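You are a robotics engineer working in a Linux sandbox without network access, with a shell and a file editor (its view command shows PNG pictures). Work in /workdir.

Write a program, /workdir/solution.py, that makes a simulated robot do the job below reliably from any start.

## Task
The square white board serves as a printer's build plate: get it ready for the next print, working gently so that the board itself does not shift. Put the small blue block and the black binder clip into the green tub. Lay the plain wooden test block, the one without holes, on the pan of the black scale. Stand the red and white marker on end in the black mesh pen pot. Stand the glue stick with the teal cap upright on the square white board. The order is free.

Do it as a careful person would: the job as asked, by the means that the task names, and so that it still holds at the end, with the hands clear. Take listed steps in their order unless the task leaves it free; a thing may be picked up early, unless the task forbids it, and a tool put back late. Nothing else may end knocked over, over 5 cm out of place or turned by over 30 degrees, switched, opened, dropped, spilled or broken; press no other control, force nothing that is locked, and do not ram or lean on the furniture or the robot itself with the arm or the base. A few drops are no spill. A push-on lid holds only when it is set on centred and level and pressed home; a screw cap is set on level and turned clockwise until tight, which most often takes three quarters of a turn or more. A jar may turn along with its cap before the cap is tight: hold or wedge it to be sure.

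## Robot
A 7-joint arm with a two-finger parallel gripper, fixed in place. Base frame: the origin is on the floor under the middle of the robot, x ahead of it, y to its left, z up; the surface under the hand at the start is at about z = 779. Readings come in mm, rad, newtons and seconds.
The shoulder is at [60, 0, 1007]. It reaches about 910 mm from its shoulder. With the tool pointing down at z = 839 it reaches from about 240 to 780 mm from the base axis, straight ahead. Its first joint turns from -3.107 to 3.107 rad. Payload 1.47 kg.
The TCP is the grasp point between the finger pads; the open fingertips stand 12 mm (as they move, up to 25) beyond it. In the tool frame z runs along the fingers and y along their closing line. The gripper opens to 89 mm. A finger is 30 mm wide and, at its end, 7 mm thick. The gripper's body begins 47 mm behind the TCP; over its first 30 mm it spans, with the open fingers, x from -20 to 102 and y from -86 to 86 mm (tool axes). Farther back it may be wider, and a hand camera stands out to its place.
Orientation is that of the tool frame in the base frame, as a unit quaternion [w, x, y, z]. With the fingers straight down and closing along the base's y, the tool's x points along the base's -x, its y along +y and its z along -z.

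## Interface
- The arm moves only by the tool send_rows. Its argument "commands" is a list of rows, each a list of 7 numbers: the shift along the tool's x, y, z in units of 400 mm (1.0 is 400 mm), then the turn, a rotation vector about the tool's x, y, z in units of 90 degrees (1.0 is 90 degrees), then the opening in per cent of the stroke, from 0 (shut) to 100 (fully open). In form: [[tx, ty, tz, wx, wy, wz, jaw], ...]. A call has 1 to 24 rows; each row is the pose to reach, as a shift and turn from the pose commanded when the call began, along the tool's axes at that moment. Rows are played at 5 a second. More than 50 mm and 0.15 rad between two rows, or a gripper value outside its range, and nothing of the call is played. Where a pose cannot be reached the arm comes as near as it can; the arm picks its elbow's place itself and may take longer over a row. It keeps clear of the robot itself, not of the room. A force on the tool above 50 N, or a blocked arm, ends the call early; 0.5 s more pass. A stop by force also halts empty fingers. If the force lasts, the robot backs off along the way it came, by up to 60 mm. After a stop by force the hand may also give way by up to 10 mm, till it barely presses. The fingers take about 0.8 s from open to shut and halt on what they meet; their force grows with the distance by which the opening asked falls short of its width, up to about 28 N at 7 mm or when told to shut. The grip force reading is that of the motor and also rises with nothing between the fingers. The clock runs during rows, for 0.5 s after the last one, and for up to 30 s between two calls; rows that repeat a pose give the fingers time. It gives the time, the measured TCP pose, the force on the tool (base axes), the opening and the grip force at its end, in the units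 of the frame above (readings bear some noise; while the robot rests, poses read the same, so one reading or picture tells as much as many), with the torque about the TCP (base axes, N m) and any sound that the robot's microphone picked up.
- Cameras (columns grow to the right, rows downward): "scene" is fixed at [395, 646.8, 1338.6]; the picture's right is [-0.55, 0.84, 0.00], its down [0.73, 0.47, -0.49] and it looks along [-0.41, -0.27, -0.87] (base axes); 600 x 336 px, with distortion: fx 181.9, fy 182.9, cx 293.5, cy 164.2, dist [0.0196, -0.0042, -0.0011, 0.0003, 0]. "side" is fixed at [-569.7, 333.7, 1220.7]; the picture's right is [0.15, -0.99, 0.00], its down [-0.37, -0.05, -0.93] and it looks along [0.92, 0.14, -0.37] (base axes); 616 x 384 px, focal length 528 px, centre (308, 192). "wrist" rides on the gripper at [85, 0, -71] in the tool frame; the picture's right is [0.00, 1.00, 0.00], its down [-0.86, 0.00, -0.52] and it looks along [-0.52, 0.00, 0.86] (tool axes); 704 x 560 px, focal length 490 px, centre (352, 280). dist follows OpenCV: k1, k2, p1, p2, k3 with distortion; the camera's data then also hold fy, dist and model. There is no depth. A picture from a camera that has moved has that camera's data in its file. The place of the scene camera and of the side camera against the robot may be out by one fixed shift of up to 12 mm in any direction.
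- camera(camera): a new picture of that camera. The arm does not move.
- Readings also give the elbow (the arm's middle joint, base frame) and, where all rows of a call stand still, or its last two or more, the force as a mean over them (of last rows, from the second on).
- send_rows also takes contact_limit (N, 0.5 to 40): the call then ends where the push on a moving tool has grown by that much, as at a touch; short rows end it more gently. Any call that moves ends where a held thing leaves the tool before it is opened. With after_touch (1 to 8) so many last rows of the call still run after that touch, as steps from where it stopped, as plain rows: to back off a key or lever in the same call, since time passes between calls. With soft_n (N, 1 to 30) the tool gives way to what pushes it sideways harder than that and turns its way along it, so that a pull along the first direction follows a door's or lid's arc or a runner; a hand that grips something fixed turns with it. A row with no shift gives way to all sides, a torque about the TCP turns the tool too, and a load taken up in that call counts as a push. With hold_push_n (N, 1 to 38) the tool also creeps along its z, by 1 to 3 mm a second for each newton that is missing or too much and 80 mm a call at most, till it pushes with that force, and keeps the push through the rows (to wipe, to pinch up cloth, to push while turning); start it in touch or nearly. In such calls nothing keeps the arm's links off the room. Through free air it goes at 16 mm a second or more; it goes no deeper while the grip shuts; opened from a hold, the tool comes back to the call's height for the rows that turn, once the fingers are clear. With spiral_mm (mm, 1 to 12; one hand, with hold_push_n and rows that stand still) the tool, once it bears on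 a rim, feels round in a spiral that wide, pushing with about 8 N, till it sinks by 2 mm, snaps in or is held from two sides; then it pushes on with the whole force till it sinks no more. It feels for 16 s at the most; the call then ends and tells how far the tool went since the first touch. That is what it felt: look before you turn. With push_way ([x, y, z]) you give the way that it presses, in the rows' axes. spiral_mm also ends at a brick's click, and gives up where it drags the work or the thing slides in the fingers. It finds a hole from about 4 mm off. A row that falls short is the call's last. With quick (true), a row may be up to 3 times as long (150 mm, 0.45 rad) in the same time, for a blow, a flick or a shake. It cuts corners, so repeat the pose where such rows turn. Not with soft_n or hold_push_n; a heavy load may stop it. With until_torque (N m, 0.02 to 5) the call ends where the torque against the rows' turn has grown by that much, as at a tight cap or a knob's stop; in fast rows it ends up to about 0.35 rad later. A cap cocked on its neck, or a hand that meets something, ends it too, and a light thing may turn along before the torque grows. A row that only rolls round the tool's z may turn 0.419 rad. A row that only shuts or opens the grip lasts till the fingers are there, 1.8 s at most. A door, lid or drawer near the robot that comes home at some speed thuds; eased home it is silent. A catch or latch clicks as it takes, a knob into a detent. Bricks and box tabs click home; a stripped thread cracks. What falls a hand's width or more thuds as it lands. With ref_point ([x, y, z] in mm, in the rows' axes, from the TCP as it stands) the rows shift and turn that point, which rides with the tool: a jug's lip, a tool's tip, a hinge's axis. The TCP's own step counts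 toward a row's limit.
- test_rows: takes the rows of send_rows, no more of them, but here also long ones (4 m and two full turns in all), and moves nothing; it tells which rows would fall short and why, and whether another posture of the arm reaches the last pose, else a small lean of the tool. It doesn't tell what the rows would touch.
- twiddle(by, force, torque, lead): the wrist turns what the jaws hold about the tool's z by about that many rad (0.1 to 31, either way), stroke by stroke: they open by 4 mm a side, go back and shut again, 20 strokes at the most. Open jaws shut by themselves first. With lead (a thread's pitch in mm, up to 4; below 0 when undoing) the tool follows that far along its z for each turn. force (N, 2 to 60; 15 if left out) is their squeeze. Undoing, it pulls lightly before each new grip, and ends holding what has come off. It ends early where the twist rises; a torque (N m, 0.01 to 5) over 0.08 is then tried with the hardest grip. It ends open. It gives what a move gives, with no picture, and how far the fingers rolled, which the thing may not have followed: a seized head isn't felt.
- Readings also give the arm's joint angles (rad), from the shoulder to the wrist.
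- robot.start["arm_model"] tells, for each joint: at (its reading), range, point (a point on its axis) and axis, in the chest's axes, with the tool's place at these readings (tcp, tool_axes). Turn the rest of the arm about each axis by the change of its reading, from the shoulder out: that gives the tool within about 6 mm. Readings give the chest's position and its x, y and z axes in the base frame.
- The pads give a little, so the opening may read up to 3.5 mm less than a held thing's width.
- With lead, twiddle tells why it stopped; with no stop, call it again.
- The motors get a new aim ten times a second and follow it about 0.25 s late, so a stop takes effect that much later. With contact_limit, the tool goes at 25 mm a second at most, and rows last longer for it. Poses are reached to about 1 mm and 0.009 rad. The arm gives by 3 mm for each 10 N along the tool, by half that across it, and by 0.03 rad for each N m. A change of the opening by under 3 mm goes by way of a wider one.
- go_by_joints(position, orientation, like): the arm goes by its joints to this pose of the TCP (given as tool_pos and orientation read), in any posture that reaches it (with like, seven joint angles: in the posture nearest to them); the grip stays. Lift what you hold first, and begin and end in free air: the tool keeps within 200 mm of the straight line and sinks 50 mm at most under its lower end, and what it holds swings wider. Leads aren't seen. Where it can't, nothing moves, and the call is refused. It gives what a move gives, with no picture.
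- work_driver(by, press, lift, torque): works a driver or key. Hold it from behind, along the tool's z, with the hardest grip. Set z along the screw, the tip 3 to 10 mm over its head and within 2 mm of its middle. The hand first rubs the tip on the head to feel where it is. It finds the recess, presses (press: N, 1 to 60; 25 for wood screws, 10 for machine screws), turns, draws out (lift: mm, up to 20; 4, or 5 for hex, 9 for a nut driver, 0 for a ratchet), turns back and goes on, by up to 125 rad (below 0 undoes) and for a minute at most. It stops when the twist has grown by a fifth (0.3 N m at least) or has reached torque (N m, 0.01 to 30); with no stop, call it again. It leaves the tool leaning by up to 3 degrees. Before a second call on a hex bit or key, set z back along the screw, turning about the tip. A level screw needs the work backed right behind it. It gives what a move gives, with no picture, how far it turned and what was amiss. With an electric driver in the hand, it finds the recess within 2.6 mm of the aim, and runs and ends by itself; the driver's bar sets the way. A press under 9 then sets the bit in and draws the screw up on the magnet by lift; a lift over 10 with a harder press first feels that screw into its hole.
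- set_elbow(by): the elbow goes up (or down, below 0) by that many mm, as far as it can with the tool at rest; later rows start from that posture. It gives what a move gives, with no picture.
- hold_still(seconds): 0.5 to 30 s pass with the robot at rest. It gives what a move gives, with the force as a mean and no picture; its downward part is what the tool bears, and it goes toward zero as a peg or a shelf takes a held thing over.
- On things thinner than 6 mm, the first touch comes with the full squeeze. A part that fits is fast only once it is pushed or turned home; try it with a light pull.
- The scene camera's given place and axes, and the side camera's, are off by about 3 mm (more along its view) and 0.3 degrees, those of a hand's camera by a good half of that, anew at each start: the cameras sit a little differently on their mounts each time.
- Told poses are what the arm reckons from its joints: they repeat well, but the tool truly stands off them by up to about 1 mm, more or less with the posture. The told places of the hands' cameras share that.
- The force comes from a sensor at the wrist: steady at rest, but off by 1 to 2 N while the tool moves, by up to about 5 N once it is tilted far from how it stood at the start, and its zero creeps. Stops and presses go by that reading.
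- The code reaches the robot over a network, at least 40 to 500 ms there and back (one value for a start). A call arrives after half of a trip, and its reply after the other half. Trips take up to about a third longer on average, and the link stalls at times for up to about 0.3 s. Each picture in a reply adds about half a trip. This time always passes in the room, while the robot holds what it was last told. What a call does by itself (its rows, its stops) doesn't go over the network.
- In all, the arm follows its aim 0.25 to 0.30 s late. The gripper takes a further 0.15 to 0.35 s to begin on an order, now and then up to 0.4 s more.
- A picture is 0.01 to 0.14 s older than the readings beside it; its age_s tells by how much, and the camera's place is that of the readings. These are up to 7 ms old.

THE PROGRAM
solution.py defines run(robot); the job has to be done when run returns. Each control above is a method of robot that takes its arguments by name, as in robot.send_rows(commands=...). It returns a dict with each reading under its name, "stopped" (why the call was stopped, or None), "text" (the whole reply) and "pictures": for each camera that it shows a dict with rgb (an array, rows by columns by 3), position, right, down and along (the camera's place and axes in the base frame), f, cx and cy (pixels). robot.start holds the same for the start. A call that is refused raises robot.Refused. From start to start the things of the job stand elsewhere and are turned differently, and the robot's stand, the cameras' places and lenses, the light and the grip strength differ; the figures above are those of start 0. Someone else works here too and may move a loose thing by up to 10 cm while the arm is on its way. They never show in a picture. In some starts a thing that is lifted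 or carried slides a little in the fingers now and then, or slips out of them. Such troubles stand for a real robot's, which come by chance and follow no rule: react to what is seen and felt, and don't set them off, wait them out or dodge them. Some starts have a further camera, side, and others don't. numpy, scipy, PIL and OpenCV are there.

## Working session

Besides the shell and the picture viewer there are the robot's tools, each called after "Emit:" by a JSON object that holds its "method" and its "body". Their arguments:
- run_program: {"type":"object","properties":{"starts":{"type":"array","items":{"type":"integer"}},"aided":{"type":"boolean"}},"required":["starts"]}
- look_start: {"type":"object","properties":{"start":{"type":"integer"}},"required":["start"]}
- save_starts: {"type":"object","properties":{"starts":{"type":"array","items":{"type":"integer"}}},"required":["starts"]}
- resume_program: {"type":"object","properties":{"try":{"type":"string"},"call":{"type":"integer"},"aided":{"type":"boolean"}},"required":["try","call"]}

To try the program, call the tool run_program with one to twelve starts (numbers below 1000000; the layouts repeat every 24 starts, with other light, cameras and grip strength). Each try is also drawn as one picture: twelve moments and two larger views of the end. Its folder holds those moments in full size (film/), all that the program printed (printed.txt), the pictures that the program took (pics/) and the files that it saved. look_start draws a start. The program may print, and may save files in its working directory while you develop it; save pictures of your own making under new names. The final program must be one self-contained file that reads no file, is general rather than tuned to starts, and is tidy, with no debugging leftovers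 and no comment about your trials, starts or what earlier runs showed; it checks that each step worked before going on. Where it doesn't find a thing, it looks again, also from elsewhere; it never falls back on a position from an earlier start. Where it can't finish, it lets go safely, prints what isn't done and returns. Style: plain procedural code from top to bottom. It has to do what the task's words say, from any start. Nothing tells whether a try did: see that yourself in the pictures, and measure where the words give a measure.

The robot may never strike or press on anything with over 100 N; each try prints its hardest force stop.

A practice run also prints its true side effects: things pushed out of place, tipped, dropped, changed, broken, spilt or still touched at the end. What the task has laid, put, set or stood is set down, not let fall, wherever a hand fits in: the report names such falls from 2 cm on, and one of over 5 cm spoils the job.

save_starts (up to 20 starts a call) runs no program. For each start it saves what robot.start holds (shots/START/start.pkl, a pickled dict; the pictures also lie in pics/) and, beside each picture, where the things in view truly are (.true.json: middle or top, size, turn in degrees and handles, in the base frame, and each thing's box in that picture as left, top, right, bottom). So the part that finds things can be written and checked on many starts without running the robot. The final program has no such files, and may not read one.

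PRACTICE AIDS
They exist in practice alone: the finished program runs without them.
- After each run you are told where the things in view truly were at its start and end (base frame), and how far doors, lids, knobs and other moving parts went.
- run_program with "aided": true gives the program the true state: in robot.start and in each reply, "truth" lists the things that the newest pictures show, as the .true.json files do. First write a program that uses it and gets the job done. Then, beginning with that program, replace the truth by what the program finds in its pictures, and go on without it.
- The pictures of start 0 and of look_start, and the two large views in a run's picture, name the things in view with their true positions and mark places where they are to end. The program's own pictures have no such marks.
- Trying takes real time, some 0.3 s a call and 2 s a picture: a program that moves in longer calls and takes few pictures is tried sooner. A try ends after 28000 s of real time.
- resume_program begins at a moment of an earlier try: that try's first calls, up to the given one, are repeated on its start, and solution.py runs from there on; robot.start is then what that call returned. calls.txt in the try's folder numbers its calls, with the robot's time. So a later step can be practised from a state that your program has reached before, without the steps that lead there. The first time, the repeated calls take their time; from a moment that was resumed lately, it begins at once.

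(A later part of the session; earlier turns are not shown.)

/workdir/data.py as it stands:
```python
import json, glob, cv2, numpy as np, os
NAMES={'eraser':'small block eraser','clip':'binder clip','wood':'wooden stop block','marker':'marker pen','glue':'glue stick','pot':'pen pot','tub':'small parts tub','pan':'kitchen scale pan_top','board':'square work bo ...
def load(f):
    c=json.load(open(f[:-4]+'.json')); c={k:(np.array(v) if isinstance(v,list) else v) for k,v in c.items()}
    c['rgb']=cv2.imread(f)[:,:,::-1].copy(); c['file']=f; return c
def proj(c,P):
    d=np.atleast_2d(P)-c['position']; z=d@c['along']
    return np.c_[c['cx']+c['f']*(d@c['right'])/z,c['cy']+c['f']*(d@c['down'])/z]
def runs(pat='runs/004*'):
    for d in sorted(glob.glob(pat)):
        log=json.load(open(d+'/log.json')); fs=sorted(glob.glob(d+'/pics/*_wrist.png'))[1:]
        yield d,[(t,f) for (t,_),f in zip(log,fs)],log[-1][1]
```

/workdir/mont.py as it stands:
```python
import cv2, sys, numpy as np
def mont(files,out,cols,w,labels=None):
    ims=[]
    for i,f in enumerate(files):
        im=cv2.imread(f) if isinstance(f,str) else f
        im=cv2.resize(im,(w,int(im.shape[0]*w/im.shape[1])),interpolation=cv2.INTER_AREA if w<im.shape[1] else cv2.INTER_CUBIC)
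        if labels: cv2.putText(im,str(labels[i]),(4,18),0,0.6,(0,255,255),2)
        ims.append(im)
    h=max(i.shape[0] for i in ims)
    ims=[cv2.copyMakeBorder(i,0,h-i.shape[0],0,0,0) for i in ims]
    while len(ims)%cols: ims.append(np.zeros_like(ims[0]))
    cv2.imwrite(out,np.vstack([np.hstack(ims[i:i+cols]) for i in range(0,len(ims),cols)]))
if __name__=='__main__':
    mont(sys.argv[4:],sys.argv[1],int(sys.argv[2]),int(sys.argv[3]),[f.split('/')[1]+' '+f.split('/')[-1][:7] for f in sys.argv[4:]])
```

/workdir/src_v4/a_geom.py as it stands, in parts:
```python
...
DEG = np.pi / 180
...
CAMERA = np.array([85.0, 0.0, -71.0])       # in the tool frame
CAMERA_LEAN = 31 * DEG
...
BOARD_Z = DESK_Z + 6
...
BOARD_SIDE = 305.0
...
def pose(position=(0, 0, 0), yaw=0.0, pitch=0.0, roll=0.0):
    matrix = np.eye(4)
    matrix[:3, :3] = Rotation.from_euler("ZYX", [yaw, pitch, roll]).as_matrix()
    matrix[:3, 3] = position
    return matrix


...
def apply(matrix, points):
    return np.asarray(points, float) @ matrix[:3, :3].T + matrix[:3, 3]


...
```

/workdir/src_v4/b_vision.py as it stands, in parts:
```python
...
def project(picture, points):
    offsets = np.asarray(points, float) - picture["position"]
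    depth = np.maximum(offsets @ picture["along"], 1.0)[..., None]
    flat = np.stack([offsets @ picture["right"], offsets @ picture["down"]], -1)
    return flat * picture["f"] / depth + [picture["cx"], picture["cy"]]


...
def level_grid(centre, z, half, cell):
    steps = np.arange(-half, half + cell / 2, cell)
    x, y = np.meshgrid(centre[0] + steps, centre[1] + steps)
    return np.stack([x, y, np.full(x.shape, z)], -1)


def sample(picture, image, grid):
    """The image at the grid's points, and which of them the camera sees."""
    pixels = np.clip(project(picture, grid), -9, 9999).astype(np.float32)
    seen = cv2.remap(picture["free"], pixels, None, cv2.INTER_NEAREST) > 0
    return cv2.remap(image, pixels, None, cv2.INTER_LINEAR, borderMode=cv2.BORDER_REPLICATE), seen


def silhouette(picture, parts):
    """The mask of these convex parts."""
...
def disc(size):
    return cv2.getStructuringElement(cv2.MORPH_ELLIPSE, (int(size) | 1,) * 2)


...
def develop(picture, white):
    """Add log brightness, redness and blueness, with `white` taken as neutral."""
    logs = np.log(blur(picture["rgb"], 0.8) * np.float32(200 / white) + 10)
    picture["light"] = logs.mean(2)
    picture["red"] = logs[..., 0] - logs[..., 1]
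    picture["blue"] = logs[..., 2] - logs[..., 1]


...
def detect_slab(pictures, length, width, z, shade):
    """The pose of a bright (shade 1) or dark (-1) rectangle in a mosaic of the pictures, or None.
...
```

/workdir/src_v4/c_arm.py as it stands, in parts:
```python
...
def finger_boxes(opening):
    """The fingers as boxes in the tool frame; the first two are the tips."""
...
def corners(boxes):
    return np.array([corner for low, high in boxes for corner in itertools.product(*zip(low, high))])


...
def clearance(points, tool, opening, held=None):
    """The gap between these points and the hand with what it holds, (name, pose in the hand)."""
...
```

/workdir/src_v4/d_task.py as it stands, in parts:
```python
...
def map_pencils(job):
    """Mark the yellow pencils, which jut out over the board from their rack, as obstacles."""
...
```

View /workdir/v/a.jpg

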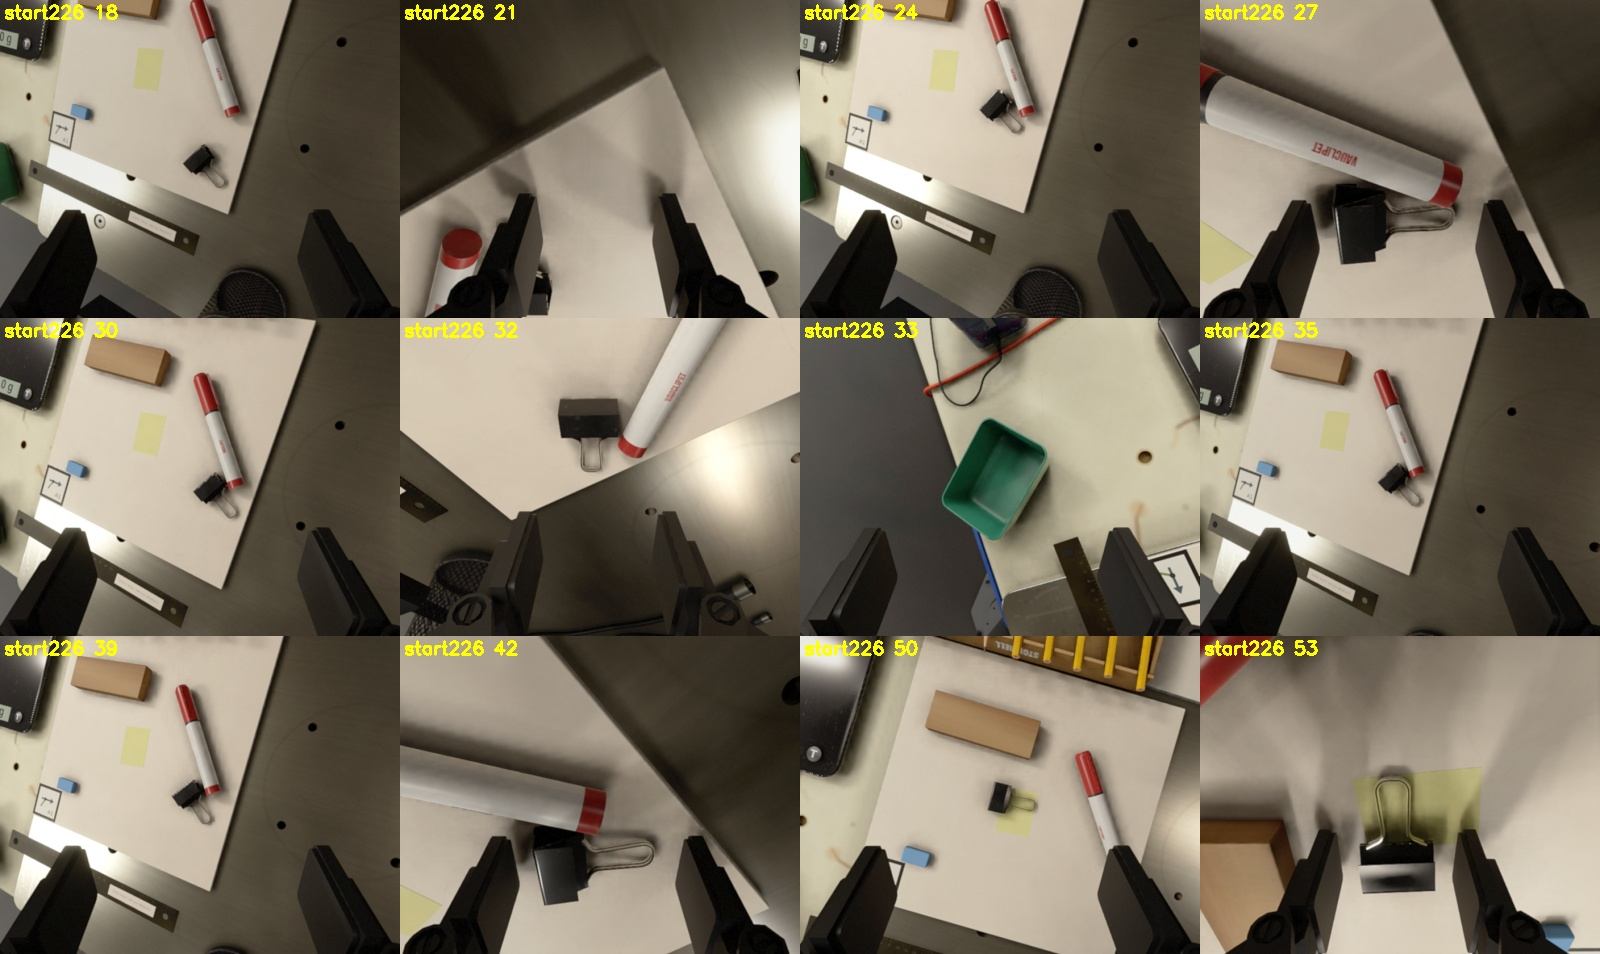

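```bash
cd /workdir && cat > un.py <<'EOF'
"""load pictures of an unaided run"""
exec(open("replay.py").read())
from mont import mont
import pickle
def pics(d,ks=None,opening=89,white=np.array([215,200,180.])):
    fs=sorted(glob.glob(f'runs/{d}/pics/*_wrist.png'),key=lambda f:int(f.split('/')[-1].split('_')[0])); out=[]
    for k in ks:
        p=load(fs[k]); r,dn,al=p['right'],p['down'],p['along']
        T=np.eye(4); c,s=np.cos(CAMERA_LEAN),np.sin(CAMERA_LEAN)
        T[:3,0]=-c*dn-s*al; T[:3,1]=r; T[:3,2]=-s*dn+c*al; T[:3,3]=p['position']-T[:3,:3]@CAMERA; p['tool']=T
        p['free']=1-cv2.dilate(silhouette(p,[apply(T,corners([b])) for b in finger_boxes(opening)]),disc(19)); develop(p,white); out.append(p)
    return out
def mkjob(d):
    st=pickle.load(open(sorted(glob.glob('shots/*/start.pkl'))[0],'rb'))
    job={"arm":{k:np.array(v) for k,v in st["arm_model"].items()},"chest":np.array(st["chest position"]),"things":{},"clutter":np.empty((0,3)),"jaw":89,'opening':89,'blocked':[],'held':None}
    P=job['survey']=pics(d,range(1,10)); job['board']=detect_slab(P,BOARD_SIDE,BOARD_SIDE,BOARD_Z,1)
    grid=apply(job["board"],level_grid((0,0),0,130,10)); job['white']=np.median(np.vstack([c[s] for c,s in [sample(p,p['rgb'],grid) for p in P]]),0)
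    for p in P: develop(p,job['white'])
    return job
EOF
cat > t_b.py <<'EOF'
exec(open('un.py').read())
B=pose((612,149,785),-89*DEG)
for k,p in zip((18,24,30,35,39,50),pics('029_start226',(18,24,30,35,39,50))):
    xs=np.arange(140,170,.25); g=apply(B,[[(x,y,0) for x in xs] for y in range(-120,0,2)])
    v,s=sample(p,p['light'],g); print(k,xs[np.argmin(np.diff(np.median(v,0)))],end='; ')
job=mkjob('029_start234'); map_pencils(job); p=pics('029_start234',[26,27],41)
print('\ngap',[round(clearance(np.vstack([job['clutter']-[0,0,z] for z in (0,15,30,45)]),p[1]['tool'],o),1) for o in (41,52)],np.degrees(np.arcsin(p[1]['tool'][2,:2])))
ims=[]
for q in pics('029_start234',[24,26]):
    im=q['rgb'][...,::-1].copy()
    for u in project(q,job['clutter']): cv2.circle(im,tuple(np.int32(u).tolist()),2,(255,0,0),-1)
    for b in finger_boxes(41)[:6]: cv2.polylines(im,[cv2.convexHull(np.int32(project(q,apply(p[1]['tool'],corners([b]))*[1,1,0]+[0,0,820])))],True,(0,255,0),1)
    ims.append(im)
mont(ims,'v/a.jpg',2,700,['','']) 
EOF
python t_b.py
```

```text
18 150.75; 24 150.75; 30 153.5; 35 153.75; 39 153.5; 50 141.25; 
gap [np.float64(1.3), np.float64(0.0)] [17.75010808  9.52047206]
```

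View /workdir/v/a.jpg

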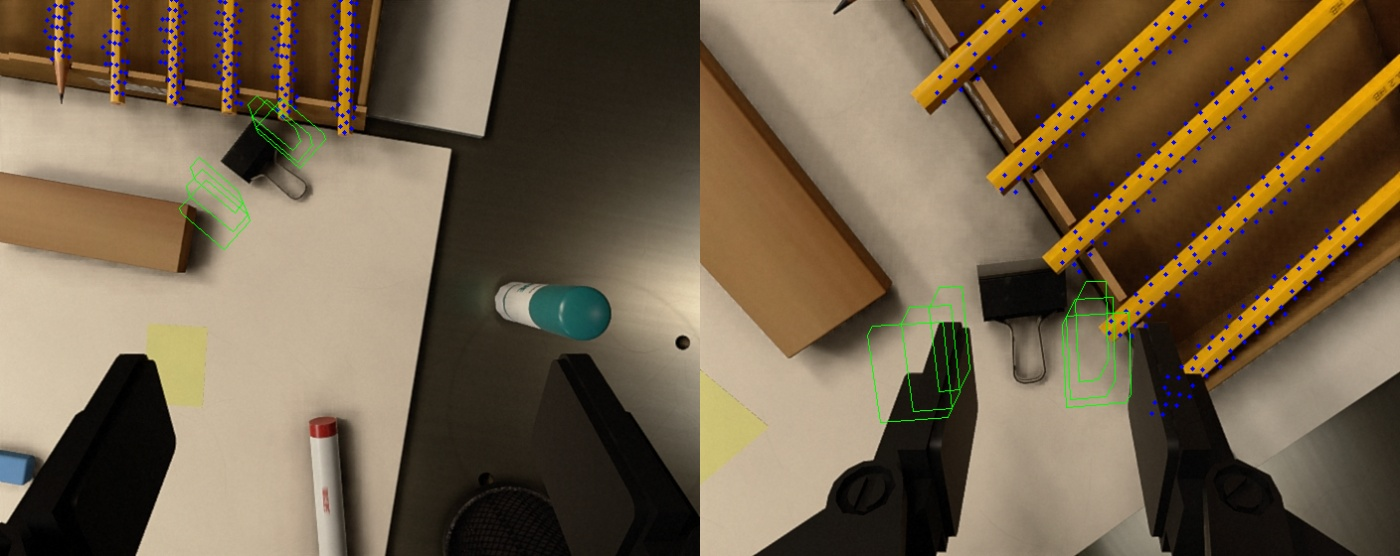

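```bash
cd /workdir && for d in runs/018_start207 runs/018_start210; do grep -B3 -A1 -E "^touch" $d/log.txt | grep -vE "still|camera|^--|true" | cut -c1-170 | sed 's/q\[[^]]*\]//' | head -16; done; cat src/z_faults.py plantest.py | head -70
```

```text
  #69 send_rows 22 t127.3 [494.2, 101.0, 807.6] o52.1 F[-0.2, -0.1, 0.6]  stopped in row 12: the force on the tool changed by as muc
touch -3.15
  #70 send_rows 1 t128.4 [494.2, 100.9, 811.0] o52.1 F[0.1, -0.1, -0.2]   
  #110 send_rows 22 t198.0 [519.4, 239.5, 809.5] o36.7 F[0.0, -0.7, 0.5]  stopped in row 10: the force on the tool changed by as muc
touch -1.7
  #111 send_rows 1 t199.0 [519.4, 239.4, 811.4] o36.7 F[0.2, -0.1, -0.2]   
  #151 send_rows 22 t261.8 [680.5, 200.5, 809.1] o61.9 F[0.2, -0.3, 0.6]  stopped in row 13: the force on the tool changed by as much
touch -4.25
  #152 send_rows 1 t262.9 [680.2, 200.6, 813.5] o61.9 F[0.4, -0.4, -0.2]   
  #188 send_rows 22 t320.2 [575.4, 50.9, 810.4] o37.5 F[0.0, -0.3, 0.6]  stopped in row 11: the force on the tool changed by as much
touch -2.01
  #189 send_rows 1 t321.3 [575.5, 50.8, 812.6] o37.5 F[0.3, -0.3, -0.1]   
  #84 send_rows 22 t154.9 [685.9, 95.2, 806.9] o52.1 F[0.0, -0.3, 0.7]  stopped in row 12: the force on the tool changed by as much 
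touch -3.85
  #85 send_rows 1 t156.0 [685.0, 95.2, 809.9] o52.1 F[0.2, -0.5, -0.5]   
  #127 send_rows 22 t227.4 [469.6, 289.4, 809.2] o36.9 F[0.0, -0.2, 0.2]  stopped in row 11: the force on the tool changed by as muc
touch -2.0
  #128 send_rows 1 t228.5 [468.6, 289.7, 811.0] o36.9 F[0.4, -0.6, -0.2]   
  #171 send_rows 22 t301.1 [630.0, 250.6, 808.6] o61.9 F[-0.5, -0.6, 0.4]  stopped in row 13: the force on the tool changed by as mu
touch -4.75
  #172 send_rows 1 t302.1 [629.3, 251.0, 812.8] o61.9 F[0.0, -0.1, -0.4]   
  #211 send_rows 22 t362.8 [513.8, 94.2, 810.1] o37.6 F[-0.1, 0.0, 0.5]  stopped in row 11: the force on the tool changed by as much
touch -2.31
  #212 send_rows 1 t363.9 [513.1, 94.2, 811.5] o37.6 F[0.5, -0.5, -0.3]   


# ---- practice only: drop things on purpose
class _Faulty:
    def __init__(s, robot):
        s.r = robot; s.start = robot.start; s.Refused = robot.Refused; s.open = 89; s.count = None; s.left = 7; s.shut = False
        s.rng = np.random.default_rng(int(robot.start['pictures']['wrist']['rgb'][::9, ::9].sum())); s.again = False
    def __getattr__(s, name): return getattr(s.r, name)
    def send_rows(s, commands, **kw):
        holding = commands[0][6] == 0 and s.open > 4 and s.shut
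        s.shut = commands[0][6] == 0
        if not holding: s.count = None
        elif s.count is None:
            s.count = int(s.rng.integers(2, 17 if s.open > 38 else 22 if 23 < s.open < 27 else 42)) if s.left and s.rng.random() < (0.15 if s.again else 0.9) else 9999
            s.again = False
        if holding and not kw and s.count < len(commands):
            k = s.count; rows = [list(r) for r in commands[:k + 3]]
            for r in rows[k:]: r[6] = (s.open + 10) / 0.89
            s.r.send_rows(commands=rows); s.r.send_rows(commands=[[0] * 6 + [rows[-1][6]]])
            r = dict(s.r.send_rows(commands=[[0] * 7] * 2)); r['stopped'] = 'INJECTED the held thing left the tool'
            s.left -= 1; s.count = None; s.again = True
        else:
            if holding: s.count = max(0, s.count - len(commands))
            r = s.r.send_rows(commands=commands, **kw)
        s.open = r['opening']; return r
_spied = run
def run(robot): _spied(_Faulty(robot))
exec(open('solution.py').read())
import pickle,time,sys
from summ import truth
VERB=True; marker_sits_true=lambda j:True
class Fake:
    Refused=KeyError
    def __init__(s,job): s.job=job; s.rows=0; s.bad=0; s.zmax=0; s.near=999
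    def test_rows(s,commands): return {'text':''}
    def go_by_joints(s,**k): raise KeyError
    def send_rows(s,commands,**kw):
        j=s.job; q=j['joints']; prev=j['tool']
        for r in commands:
            T=pose(np.array(r[:3])*400); T[:3,:3]=Rotation.from_rotvec(np.array(r[3:6])*np.pi/2).as_matrix(); T=j['tool']@T
            assert np.linalg.norm(T[:3,3]-prev[:3,3])<49 and np.linalg.norm(turn_between(prev,T))<.145; prev=T
            n=solve_joints(j,T,q); s.bad+=n is None; (n is None and VERB and print("  bad",j["held"] and j["held"][0],T[:3,3].round(),q.round(2))); q=q if n is None else n
            s.near=min(s.near,clearance(SHARP,T,j['opening']))
            if j['held'] and not kw: s.rows+=1; s.zmax=max(s.zmax,foot_level(j['held'][0],T@j['held'][1]))
        x,y,z,w=Rotation.from_matrix(T[:3,:3]).as_quat()
        return {'tool_pos':T[:3,3],'orientation':[w,x,y,z],'joint angles':q,'opening':max(r[6]*.89,20),'stopped':'touch' if kw else None}
def setup(s):
    global SHARP
    st=pickle.load(open(f'shots/{s}/start.pkl','rb'))
    job={"arm": {k: np.array(v) for k, v in st["arm_model"].items()},"chest": np.array(st["chest position"]), "things": {}, "held": None, "jaw": STROKE,'blocked':[]}
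    note(job,st); TRUTH(job,{'truth':list(truth(s).values())})
    job['spots']=apply(job['board'],[(55,0,0),(-55,0,0),(0,50,0),(40,40,0),(-40,40,0)])
    SHARP=apply(job['board']@pose((-495,-181,-25),-7*DEG),np.vstack([loop(90,78,z) for z in range(0,161,20)]))
    return job
if __name__=='__main__':
  for s in range(24):
    job=setup(s); out=[]; t0=time.time(); near=999
    for name in HOMES:
        F=job['robot']=Fake(job); job['jaw']=89
        travel(job,view_pose(middle(name,job['things'][name]),300,0,25))
        p=plan_move(job,name,False)
        if p is None: out.append(name+' NONE'); continue
        _lines.clear(); job['jaw']=p['opening']; travel(job,raised(p['grasp'],HOVER)); job['held']=name,p['hold']; job['jaw']=0; set_down(job,name,p)
        d=lambda T:f"{np.degrees(np.arcsin(T[2,0])):.0f}/{np.degrees(twist(T)):.0f}"
        g=clearance(obstacles(job,name,"scale"),raised(p["release"],6),p["width"]+10,(name,p['hold']))
        out.append(f"{name[0]} {d(p['grasp'])}>{d(p['release'])} "+(f"g{g:.0f} " if g<12 else '')+f"n{F.rows}"+(f" w{forward(job,solve_joints(job,p[chr(114)+"elease"]))[1][4:6,2].round()}" if name=="marker" else "")+' BAD'*(F.bad>0)+f' z{F.zmax:.0f}'*int(F.zmax>(912 if name=='marker' else 856))+' HELD'*bool(job['held']))
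        job['things'][name]=p['release']@p['hold']; job['held']=None; near=min(near,F.near)
    print(s,'|'.join(out).replace('-0/','0/'),'sh',int(near),round(time.time()-t0))
```

```bash
cd /workdir && ls && wc -l src/*.py && cat src/a_geom.py
```

```text
build.sh
data.py
e_swing.py
e_tidy.py
e_tidy2.py
ed.py
evalv.py
events.py
final.py
hand.pkl
hand2.pkl
inhand.py
judge.py
landed.py
lifts.py
lst.py
mkhand.py
mkhand2.py
mkset.py
mkswing.py
mont.py
old
pic.py
pics
plantest.py
replay.py
runs
shots
sol_020.py
solution.py
src
src_aided
src_v2
src_v3
src_v4
start0
summ.py
summ2.py
t.py
t_b.py
t_clip.py
t_clip2.py
t_clip3.py
t_det.py
t_hold.py
t_inside.py
t_knock.py
t_pot.py
t_pot2.py
t_swing.py
t_swing2.py
un.py
unused.py
v
  200 src/a_geom.py
  341 src/b_vision.py
  270 src/c_arm.py
  585 src/d_task.py
   11 src/z_drop.py
   27 src/z_faults.py
   62 src/z_harness.py
   19 src/z_swing.py
 1515 total
"""Clear the white build plate and stand the glue stick on it.

Everything is found with the wrist camera.  Lengths are in mm, angles in rad,
and a pose is a 4 x 4 matrix in the base frame.  `job` is a dict that holds the
robot, its latest readings and the poses of the things seen so far.
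"""
import contextlib
import itertools

import cv2
import numpy as np
from scipy.optimize import least_squares
from scipy.spatial.transform import Rotation

DEG = np.pi / 180

# The robot.
SHOULDER = np.array([60.0, 0.0, 1007.0])
JOINT_LOW = np.array([-2.6, -1.5, -1.3, 0.35, -2.7, -1.25, -2.97])
JOINT_HIGH = np.array([2.6, 1.9, 1.3, 2.48, 2.7, 2.3, 2.97])
STROKE = 89.0
ROWS = 24                                   # in one call
TOUCH = 3.5                                 # newtons
CAMERA = np.array([85.0, 0.0, -71.0])       # in the tool frame
CAMERA_LEAN = 31 * DEG
# A finger's sections: half their width, their thickness, and how far behind the tip they begin and end.
FINGER = [(15, 7, 0, 22), (16, 13, 22, 40), (16, 22, 40, 50), (18, 32, 50, 60), (18, 42, 60, 90)]
# The rest of the hand, as boxes (low corner, high corner) in the tool frame.
BODY_BOXES = [((-20, -86, -77), (20, 86, -47)), ((20, -45, -130), (105, 45, -47)),
              ((-42, -58, -290), (42, 58, -77)), ((-64, -22, -130), (-42, 22, -77))]

# The room.
DESK_Z = 779.0                              # the steel plate under the board
BENCH_Z = DESK_Z - 19                       # the bench under the steel plate
BOARD_Z = DESK_Z + 6
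PENCIL_Z = BOARD_Z + 35
CLUTTER_Z = DESK_Z + 50                     # low things that the program doesn't map end here
BOARD_SIDE = 305.0
TUB_FLOOR, POT_FLOOR, PAN_TOP = 4.0, 4.0, 18.0
POT_RADIUS, POT_HEIGHT = 40.0, 98.0

# How high the hand goes.
TIP_GAP = 1.2                               # between the shut fingertips and the ground
HOVER = 62.0                                # over a grasp
CARRY_Z = CLUTTER_Z + 10
OPEN_AIR_Z = DESK_Z + 200

# Where it looks, as (distance, bearing in degrees): two sweeps round the base, and a ring round any spot.
SWEEPS = [
    [(700, angle) for angle in (90, 60, 30, 0, -30)] + [(430, angle) for angle in (-20, 15, 50, 85)],
    [(540, angle) for angle in range(125, -80, -25)] + [(800, angle) for angle in range(-45, 110, 30)],
]
RING = [(150, angle) for angle in range(0, 360, 90)]

# The job: on which level each thing is looked for first, and where it has to go.
LEVELS = {"block": BOARD_Z, "clip": BOARD_Z, "wood": BOARD_Z, "marker": BOARD_Z,
          "glue": DESK_Z, "pot": DESK_Z, "tub": BENCH_Z, "scale": BENCH_Z}
HOMES = {"clip": "tub", "block": "tub", "wood": "scale", "marker": "pot", "glue": "board"}
STICKS = "marker", "glue"
VESSELS = "tub", "pot"
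LABELS = {
    "block": "the blue block is not in the green tub",
    "clip": "the binder clip is not in the green tub",
    "wood": "the wooden block is not on the scale",
    "marker": "the marker is not in the pen pot",
    "glue": "the glue stick is not standing on the board",
}


# ---------------------------------------------------------------- geometry

def pose(position=(0, 0, 0), yaw=0.0, pitch=0.0, roll=0.0):
    matrix = np.eye(4)
    matrix[:3, :3] = Rotation.from_euler("ZYX", [yaw, pitch, roll]).as_matrix()
    matrix[:3, 3] = position
    return matrix


def hand_pose(position, heading, lean=0.0, roll=0.0):
    """Fingers down, the camera's side towards `heading`, the tips leaning that way."""
    return pose(position, heading, -lean, np.pi + roll)


def apply(matrix, points):
    return np.asarray(points, float) @ matrix[:3, :3].T + matrix[:3, 3]


def local(matrix, points):
    return (np.asarray(points, float) - matrix[:3, 3]) @ matrix[:3, :3]


def raised(matrix, height):
    return pose((0, 0, height)) @ matrix


def turned(matrix, pivot, angle):
    return pose(pivot, angle) @ pose(-pivot) @ matrix


def wrap(angle):
    return (angle + np.pi) % (2 * np.pi) - np.pi


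def direction(angle):
    return np.array([np.cos(angle), np.sin(angle), 0.0])


def bearing(vector):
    return np.arctan2(vector[1], vector[0])


def turn_between(a, b):
    """Rotation vector from pose a to pose b, in a's axes."""
    return Rotation.from_matrix(a[:3, :3].T @ b[:3, :3]).as_rotvec()


def cheapest_first(items):
    return sorted(items, key=lambda item: item[0])


def loop(length, width, z, corner=0.0):
    """Points round a level rectangle with rounded corners."""
    angles = (np.arange(24) + 0.5) * 15 * DEG
    units = np.c_[np.cos(angles), np.sin(angles)]
    points = np.sign(units) * [length / 2 - corner, width / 2 - corner] + corner * units
    sides = [np.linspace(a, b, 1 + int(np.linalg.norm(b - a) / 8), endpoint=False)
             for a, b in zip(points, np.roll(points, -1, 0))]
    points = np.unique(np.vstack(sides), axis=0)
    return np.c_[points, np.full(len(points), float(z))]


def box(length, width, height, corner=0.0):
    return np.vstack([loop(length, width, z, corner) for z in (0, height)])


def lathe(*rings):
    """Points of a round body, from (radius, z) pairs."""
    return np.vstack([loop(2 * radius, 2 * radius, z, radius) for radius, z in rings])


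# Each thing as it stands, with the origin in the middle of its foot.  The
# fingers close along its y.  The clip's origin is under its body.
CLIP_BODY = np.array([(x, y, z) for y in (-16, 16) for x, z in ((-10, 1), (-7.5, 15), (7.5, 15), (11, 6))])
CLIP_TOP = np.array([(-7.5, -16, 15), (7.5, -16, 15), (7.5, 16, 15), (-7.5, 16, 15)])
CLIP_WIRE = np.array([(11.5, -10, 6), (17, -5.3, 6), (38, -6.7, 6), (41.5, -3, 6),
                      (41.5, 3, 6), (38, 6.7, 6), (17, 5.3, 6), (11.5, 10, 6)])
MARKER_CAP = lathe((9.3, 88), (9.3, 130), (7, 135))
MARKER_TAIL = lathe((8, 0), (8, 8.5))
# The marker's edges as seen from its +x: the sides of its barrel and cap, and the arcs where its colours end.
MARKER_EDGES = np.array(
    [np.linspace((0, side * radius, foot), (0, side * radius, top), 40)
     for side in (-1, 1) for radius, foot, top in ((8.4, 0, 88), (9, 88, 130))]
    + [[radius * direction(angle) + [0, 0, z] for angle in np.linspace(-1.3, 1.3, 40)]
       for radius, z in ((8, 0), (8, 8.5), (9, 88), (8.5, 132))])
GLUE_CAP = lathe((12.3, 57), (12.3, 93), (8, 97))
SHAPES = {
    "block": box(30, 17, 9, 2),
    "clip": np.vstack([box(20, 32, 16), box(32, 14, 8) + [26, 0, 0]]),
    "wood": box(118, 42, 16),
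    "marker": lathe(*[(9, z) for z in np.linspace(0, 135, 12)]),
    "glue": lathe(*[(12.3, z) for z in np.linspace(0, 97, 9)]),
    "tub": np.vstack([loop(100 + 15 * k, 70 + 15 * k, 55 * k, 12) for k in np.linspace(0, 1, 6)]),
    "pot": lathe(*[(POT_RADIUS, z) for z in np.linspace(0, POT_HEIGHT, 5)]),
    "scale": np.vstack([loop(140, 190, 0, 20), loop(170, 220, 10, 20), loop(170, 220, PAN_TOP, 20)]),
}
PAN = pose((0, 18, PAN_TOP))                # in the scale's frame
UPRIGHT, ON_SIDE, TIPPED, UPSIDE_DOWN = pose(), pose(roll=np.pi / 2), pose(pitch=np.pi / 2), pose(roll=np.pi)
COMPASS = np.array([direction(angle)[:2] for angle in np.arange(32) * np.pi / 16])


def telling_parts(name):
    """The parts of the thing by whose colour it is known."""
    return {"clip": [CLIP_BODY], "marker": [MARKER_CAP, MARKER_TAIL], "glue": [GLUE_CAP]}.get(name, [SHAPES[name]])


def centre_of(points):
    return (points.min(0) + points.max(0)) / 2


def middle(name, at):
    return apply(at, centre_of(np.vstack(telling_parts(name))))


def foot_level(name, at):
    return apply(at, SHAPES[name])[:, 2].min()


def stands(name, at):
    return name in STICKS and abs(at[2, 2]) > 0.7


def resting(name, at):
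    """The thing turned as it is at this pose, with the middle of its foot at the origin."""
    x, y, _ = apply(at, centre_of(SHAPES[name]))
    return pose((-x, -y, -foot_level(name, at))) @ at


def lengthwise(name, at):
    """The bearing of the longest of the thing's axes that lie level."""
    return bearing(at[:, np.argmax(np.ptp(SHAPES[name], axis=0) * (np.abs(at[2, :3]) < 0.7))])
```

```bash
cd /workdir && cat src/c_arm.py
```

```text
# ------------------------------------------------------------ arm and hand

def forward(job, joints):
    """The tool's pose and each joint's point and axis at these joint angles."""
    arm = job["arm"]
    turns = Rotation.from_rotvec(arm["axis"] * (joints - arm["at"])[:, None]).as_matrix()
    axes, origin = np.eye(3), job["chest"]
    points, spins = [], []
    for point, axis, turn in zip(arm["point"], arm["axis"], turns):
        points.append(origin + axes @ point)
        spins.append(axes @ axis)
        axes = axes @ turn
        origin = points[-1] - axes @ point
    tool = np.eye(4)
    tool[:3, :3], tool[:3, 3] = axes @ arm["tool_axes"].T, origin + axes @ arm["tcp"]
    return tool, np.array(points), np.array(spins)


def twist(tool):
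    """How far the camera's side is turned from facing away from the shoulder."""
    return wrap(bearing(tool[:, 1]) + np.pi / 2 - bearing(tool[:3, 3] - SHOULDER))


def solve_joints(job, target, joints=None):
    """An elbow-up posture, well within the joints' ranges, that reaches the target, or None."""
    if np.linalg.norm(apply(target, (0, 0, -247)) - SHOULDER) > 725:
        return None
    if joints is None:
        joints = np.array([bearing(target[:3, 3] - SHOULDER), 0.1, 0, 1.3, 0, 1.2, -twist(target)])
    for _ in range(40):
        joints = np.clip(joints, JOINT_LOW, JOINT_HIGH)
        tool, points, spins = forward(job, joints)
        error = np.r_[(target[:3, 3] - tool[:3, 3]) / 300, tool[:3, :3] @ turn_between(tool, target)]
        if np.linalg.norm(error) < 0.002:
            return joints
        ease = np.where((joints > JOINT_LOW) & (joints < JOINT_HIGH), [1, 1, 0.3, 1, 1, 1, 1], 0.05)
        jacobian = np.vstack([np.cross(spins, tool[:3, 3] - points).T / 300, spins.T]) * ease
        step = ease * (jacobian.T @ np.linalg.solve(jacobian @ jacobian.T + 1e-3 * np.eye(6), error))
        joints = joints + step * min(1, 0.4 / np.abs(step).max())
    return None


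def fingertip(opening):
    """How far the tips stand beyond the TCP: the fingers swing on 55 mm links."""
    return np.sqrt(55 ** 2 - (opening / 2 - 9) ** 2) - 30


def finger_boxes(opening):
    """The fingers as boxes in the tool frame; the first two are the tips."""
    tip, inner = fingertip(opening), opening / 2
    boxes = []
    for half, thick, front, back in FINGER:
        boxes += [((-half, inner, tip - back), (half, inner + thick, tip - front)),
                  ((-half, -inner - thick, tip - back), (half, -inner, tip - front))]
    return boxes


def corners(boxes):
    return np.array([corner for low, high in boxes for corner in itertools.product(*zip(low, high))])


def obstacles(job, *but):
    """Points on the robot's foot, on the clutter and on all mapped things but these."""
    clouds = [apply(at, SHAPES[name]) for name, at in job["things"].items() if name not in but]
    return np.vstack([np.zeros(3), job["clutter"], *clouds])


def box_gap(points, boxes):
    low, high = np.array(boxes, float).transpose(1, 0, 2)[:, :, None]
    return np.linalg.norm(np.maximum(np.maximum(low - points, points - high), 0), axis=2).min()


def bounds(name):
    parts = np.split(SHAPES[name], [np.argmax(SHAPES[name][:, 0] > 11)]) if name == "clip" else [SHAPES[name]]
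    return [(part.min(0), part.max(0)) for part in parts]


def clearance(points, tool, opening, held=None):
    """The gap between these points and the hand with what it holds, (name, pose in the hand)."""
    gap = box_gap(local(tool, points), finger_boxes(opening) + BODY_BOXES)
    if held:
        name, hold = held
        gap = min(gap, box_gap(local(tool @ hold, points), bounds(name)))
    return gap


def underside(job, tool):
    """The level of the lowest point of the hand and of what it holds."""
    level = apply(tool, corners(finger_boxes(job["opening"]) + BODY_BOXES))[:, 2].min()
    if job["held"]:
        name, hold = job["held"]
        level = min(level, foot_level(name, tool @ hold))
    return level


def workable(job, tool, height, points):
    """Whether the arm can go straight down to this pose from that height, its wrist clear."""
    for higher in (height + 20, height, height / 2, height / 4, 0):
        joints = solve_joints(job, raised(tool, higher))
        if joints is None:
            return False
    wrist = forward(job, joints)[1][5]
    return (wrist[2] > CLUTTER_Z + 70 and np.linalg.norm(points - wrist, axis=1).min() > 110
            and np.linalg.norm((wrist - SHOULDER)[:2]) > 200)


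def note(job, reply):
    """Take over the readings.  A thing that has slipped out is mapped below the hand."""
    w, x, y, z = reply["orientation"]
    job["tool"] = pose(reply["tool_pos"])
    job["tool"][:3, :3] = Rotation.from_quat([x, y, z, w]).as_matrix()
    job["joints"] = np.array(reply["joint angles"])
    job["opening"] = reply["opening"]
    job["stopped"] = reply["stopped"]
    if job["held"] and (job["opening"] < 4 or "left the tool" in (job["stopped"] or "")):
        name, hold = job["held"]
        at = job["tool"] @ hold
        job["things"][name] = raised(at, DESK_Z - foot_level(name, at))
        job["held"] = None
        LOG('SLIP', name)


def rows_for(job, path):
    tool, jaw = job["tool"], 100 * min(job["jaw"] / STROKE, 1)
    return [np.r_[local(tool, at[:3, 3]) / 400, turn_between(tool, at) / (np.pi / 2), jaw].tolist() for at in path]


def follow(job, path, **limits):
    """Play the poses as rows; False if something stopped the arm."""
    for first in range(0, len(path), ROWS):
        note(job, job["robot"].send_rows(commands=rows_for(job, path[first:first + ROWS]), **limits))
        if job["stopped"]:
            return False
    return True


def line(start, end, step):
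    shift, turn = end[:3, 3] - start[:3, 3], turn_between(start, end)
    count = 1 + int(max(np.linalg.norm(shift) / step, np.linalg.norm(turn) / 0.13))
    path = []
    for share in np.arange(1, count + 1) / count:
        at = pose(start[:3, 3] + share * shift)
        at[:3, :3] = start[:3, :3] @ Rotation.from_rotvec(share * turn).as_matrix()
        path.append(at)
    return path


def go_straight(job, target, step=20.0, **limits):
    return follow(job, line(job["tool"], target, step), **limits)


def arrived(job, target):
    return (np.linalg.norm(job["tool"][:3, 3] - target[:3, 3]) < 10
            and np.linalg.norm(turn_between(job["tool"], target)) < 0.05)


def arc(job, goal, step):
    """The tool's poses as the joints ease from here to the posture `goal`, and their shares of the way."""
    count = 6
    while True:
        times = np.linspace(0, 1, count + 1)
        shares = times ** 2 * (3 - 2 * times)
        path = [forward(job, job["joints"] + (goal - job["joints"]) * share)[0] for share in shares]
        stride = max(max(np.linalg.norm(b[:3, 3] - a[:3, 3]) / step, np.linalg.norm(turn_between(a, b)) / 0.125)
                     for a, b in zip(path, path[1:]))
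        if stride < 1:
            return path, shares
        count = int(count * stride) + 1


def route(job, target, goal, bow=None):
    """Poses to the target that pass over whatever stands in between.

    With a `bow`, the held thing goes no higher than need be, on a line bowed that far to one side.
    """
    held = job["held"]
    points = obstacles(job, held and held[0])
    points = points[points[:, 2] >= min(CLUTTER_Z - 10, points[:, 2].max())]
    load = apply(held[1], centre_of(SHAPES[held[0]])) if held else np.zeros(3)
    start, end = apply(job["tool"], load), apply(target, load)
    left = direction(bearing(end - start) + np.pi / 2)
    path, shares = arc(job, goal, 24 if held else 42)
    path[0], path[-1] = job["tool"].copy(), target.copy()
    ramps = np.zeros(len(path))
    for index in range(1, len(path) - 1):
        at, share = path[index], shares[index]
        foot = underside(job, at)
        level = max(CARRY_Z, foot)
        if bow is not None:
            level = CARRY_Z
            at[:2, 3] += (start + share * (end - start) + bow * np.sin(np.pi * share) * left - apply(at, load))[:2]
        at[2, 3] += level - foot
        for lift in np.arange(0, points[:, 2].max() + 20 - level, 10):
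            if clearance(points, raised(at, lift), max(job["opening"], job["jaw"]), held) < 20:
                ramps = np.maximum(ramps, at[2, 3] + lift + 10 - 15 * np.abs(np.arange(len(path)) - index))
    for at, height in zip(path, ramps):
        at[2, 3] = max(at[2, 3], height)
    path = [job["tool"], *path, target]
    return [at for a, b in zip(path, path[1:]) if not np.allclose(a, b) for at in line(a, b, 45)]


def reaches_along(job, path):
    joints = job["joints"]
    for at in path[::3]:
        joints = solve_joints(job, at, joints)
        if joints is None:
            return False
    return True


def low_route(job, target, goal):
    """The route that keeps the held thing lowest, so that it can't fall far."""
    paths = {bow: route(job, target, goal, bow) for bow in (0, 50, -50, 100, -100)}
    ways = [(max(at[2, 3] for at in path + [target]) + abs(bow) / 3, path) for bow, path in paths.items()]
    for _, path in cheapest_first(ways):
        if reaches_along(job, path):
            return path
    return route(job, target, goal)


def swing_over(job, target):
    """Go by joints to above the target.  The hand's way is then only roughly known, so it goes high."""
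    start, end = [raised(at, max(0, OPEN_AIR_Z - underside(job, at))) for at in (job["tool"], target)]
    robot, goal = job["robot"], solve_joints(job, end)
    if goal is not None and go_straight(job, start):
        x, y, z, w = Rotation.from_matrix(end[:3, :3]).as_quat().tolist()
        with contextlib.suppress(robot.Refused):
            note(job, robot.go_by_joints(position=end[:3, 3].tolist(), orientation=[w, x, y, z], like=goal.tolist()))


def travel(job, target):
    """Go through free air to the target; whether the arm got there."""
    goal = solve_joints(job, target)
    if goal is None:
        return False
    for second_try in (False, True):
        elbow_astray = abs(job["joints"][2]) > 1.0 and not job["held"]
        if second_try or elbow_astray:
            swing_over(job, target)
        path = low_route(job, target, goal) if job["held"] else route(job, target, goal)
        for first in range(0, len(path), ROWS):
            leg = path[first:first + ROWS]
            if "would fall short" in job["robot"].test_rows(commands=rows_for(job, leg))["text"]:
                LOG('NOT BY ROWS')
                break
            if not follow(job, leg):
                return False
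        if arrived(job, target):
            return True
    return False


def set_jaw(job, opening):
    job["jaw"] = opening
    follow(job, [job["tool"]] * 2)


def touch_down(job, target, beyond):
    """Sink to the target and up to `beyond` past it; whether something was touched."""
    near = raised(target, 8)
    path = line(job["tool"], near, 25) + line(near, raised(target, -beyond), 2)
    return not follow(job, path, contact_limit=TOUCH)


def back_off(job, target):
    """Go straight back, also past a stop for a thing that slips out on the way."""
    if not go_straight(job, target):
        go_straight(job, target)
```

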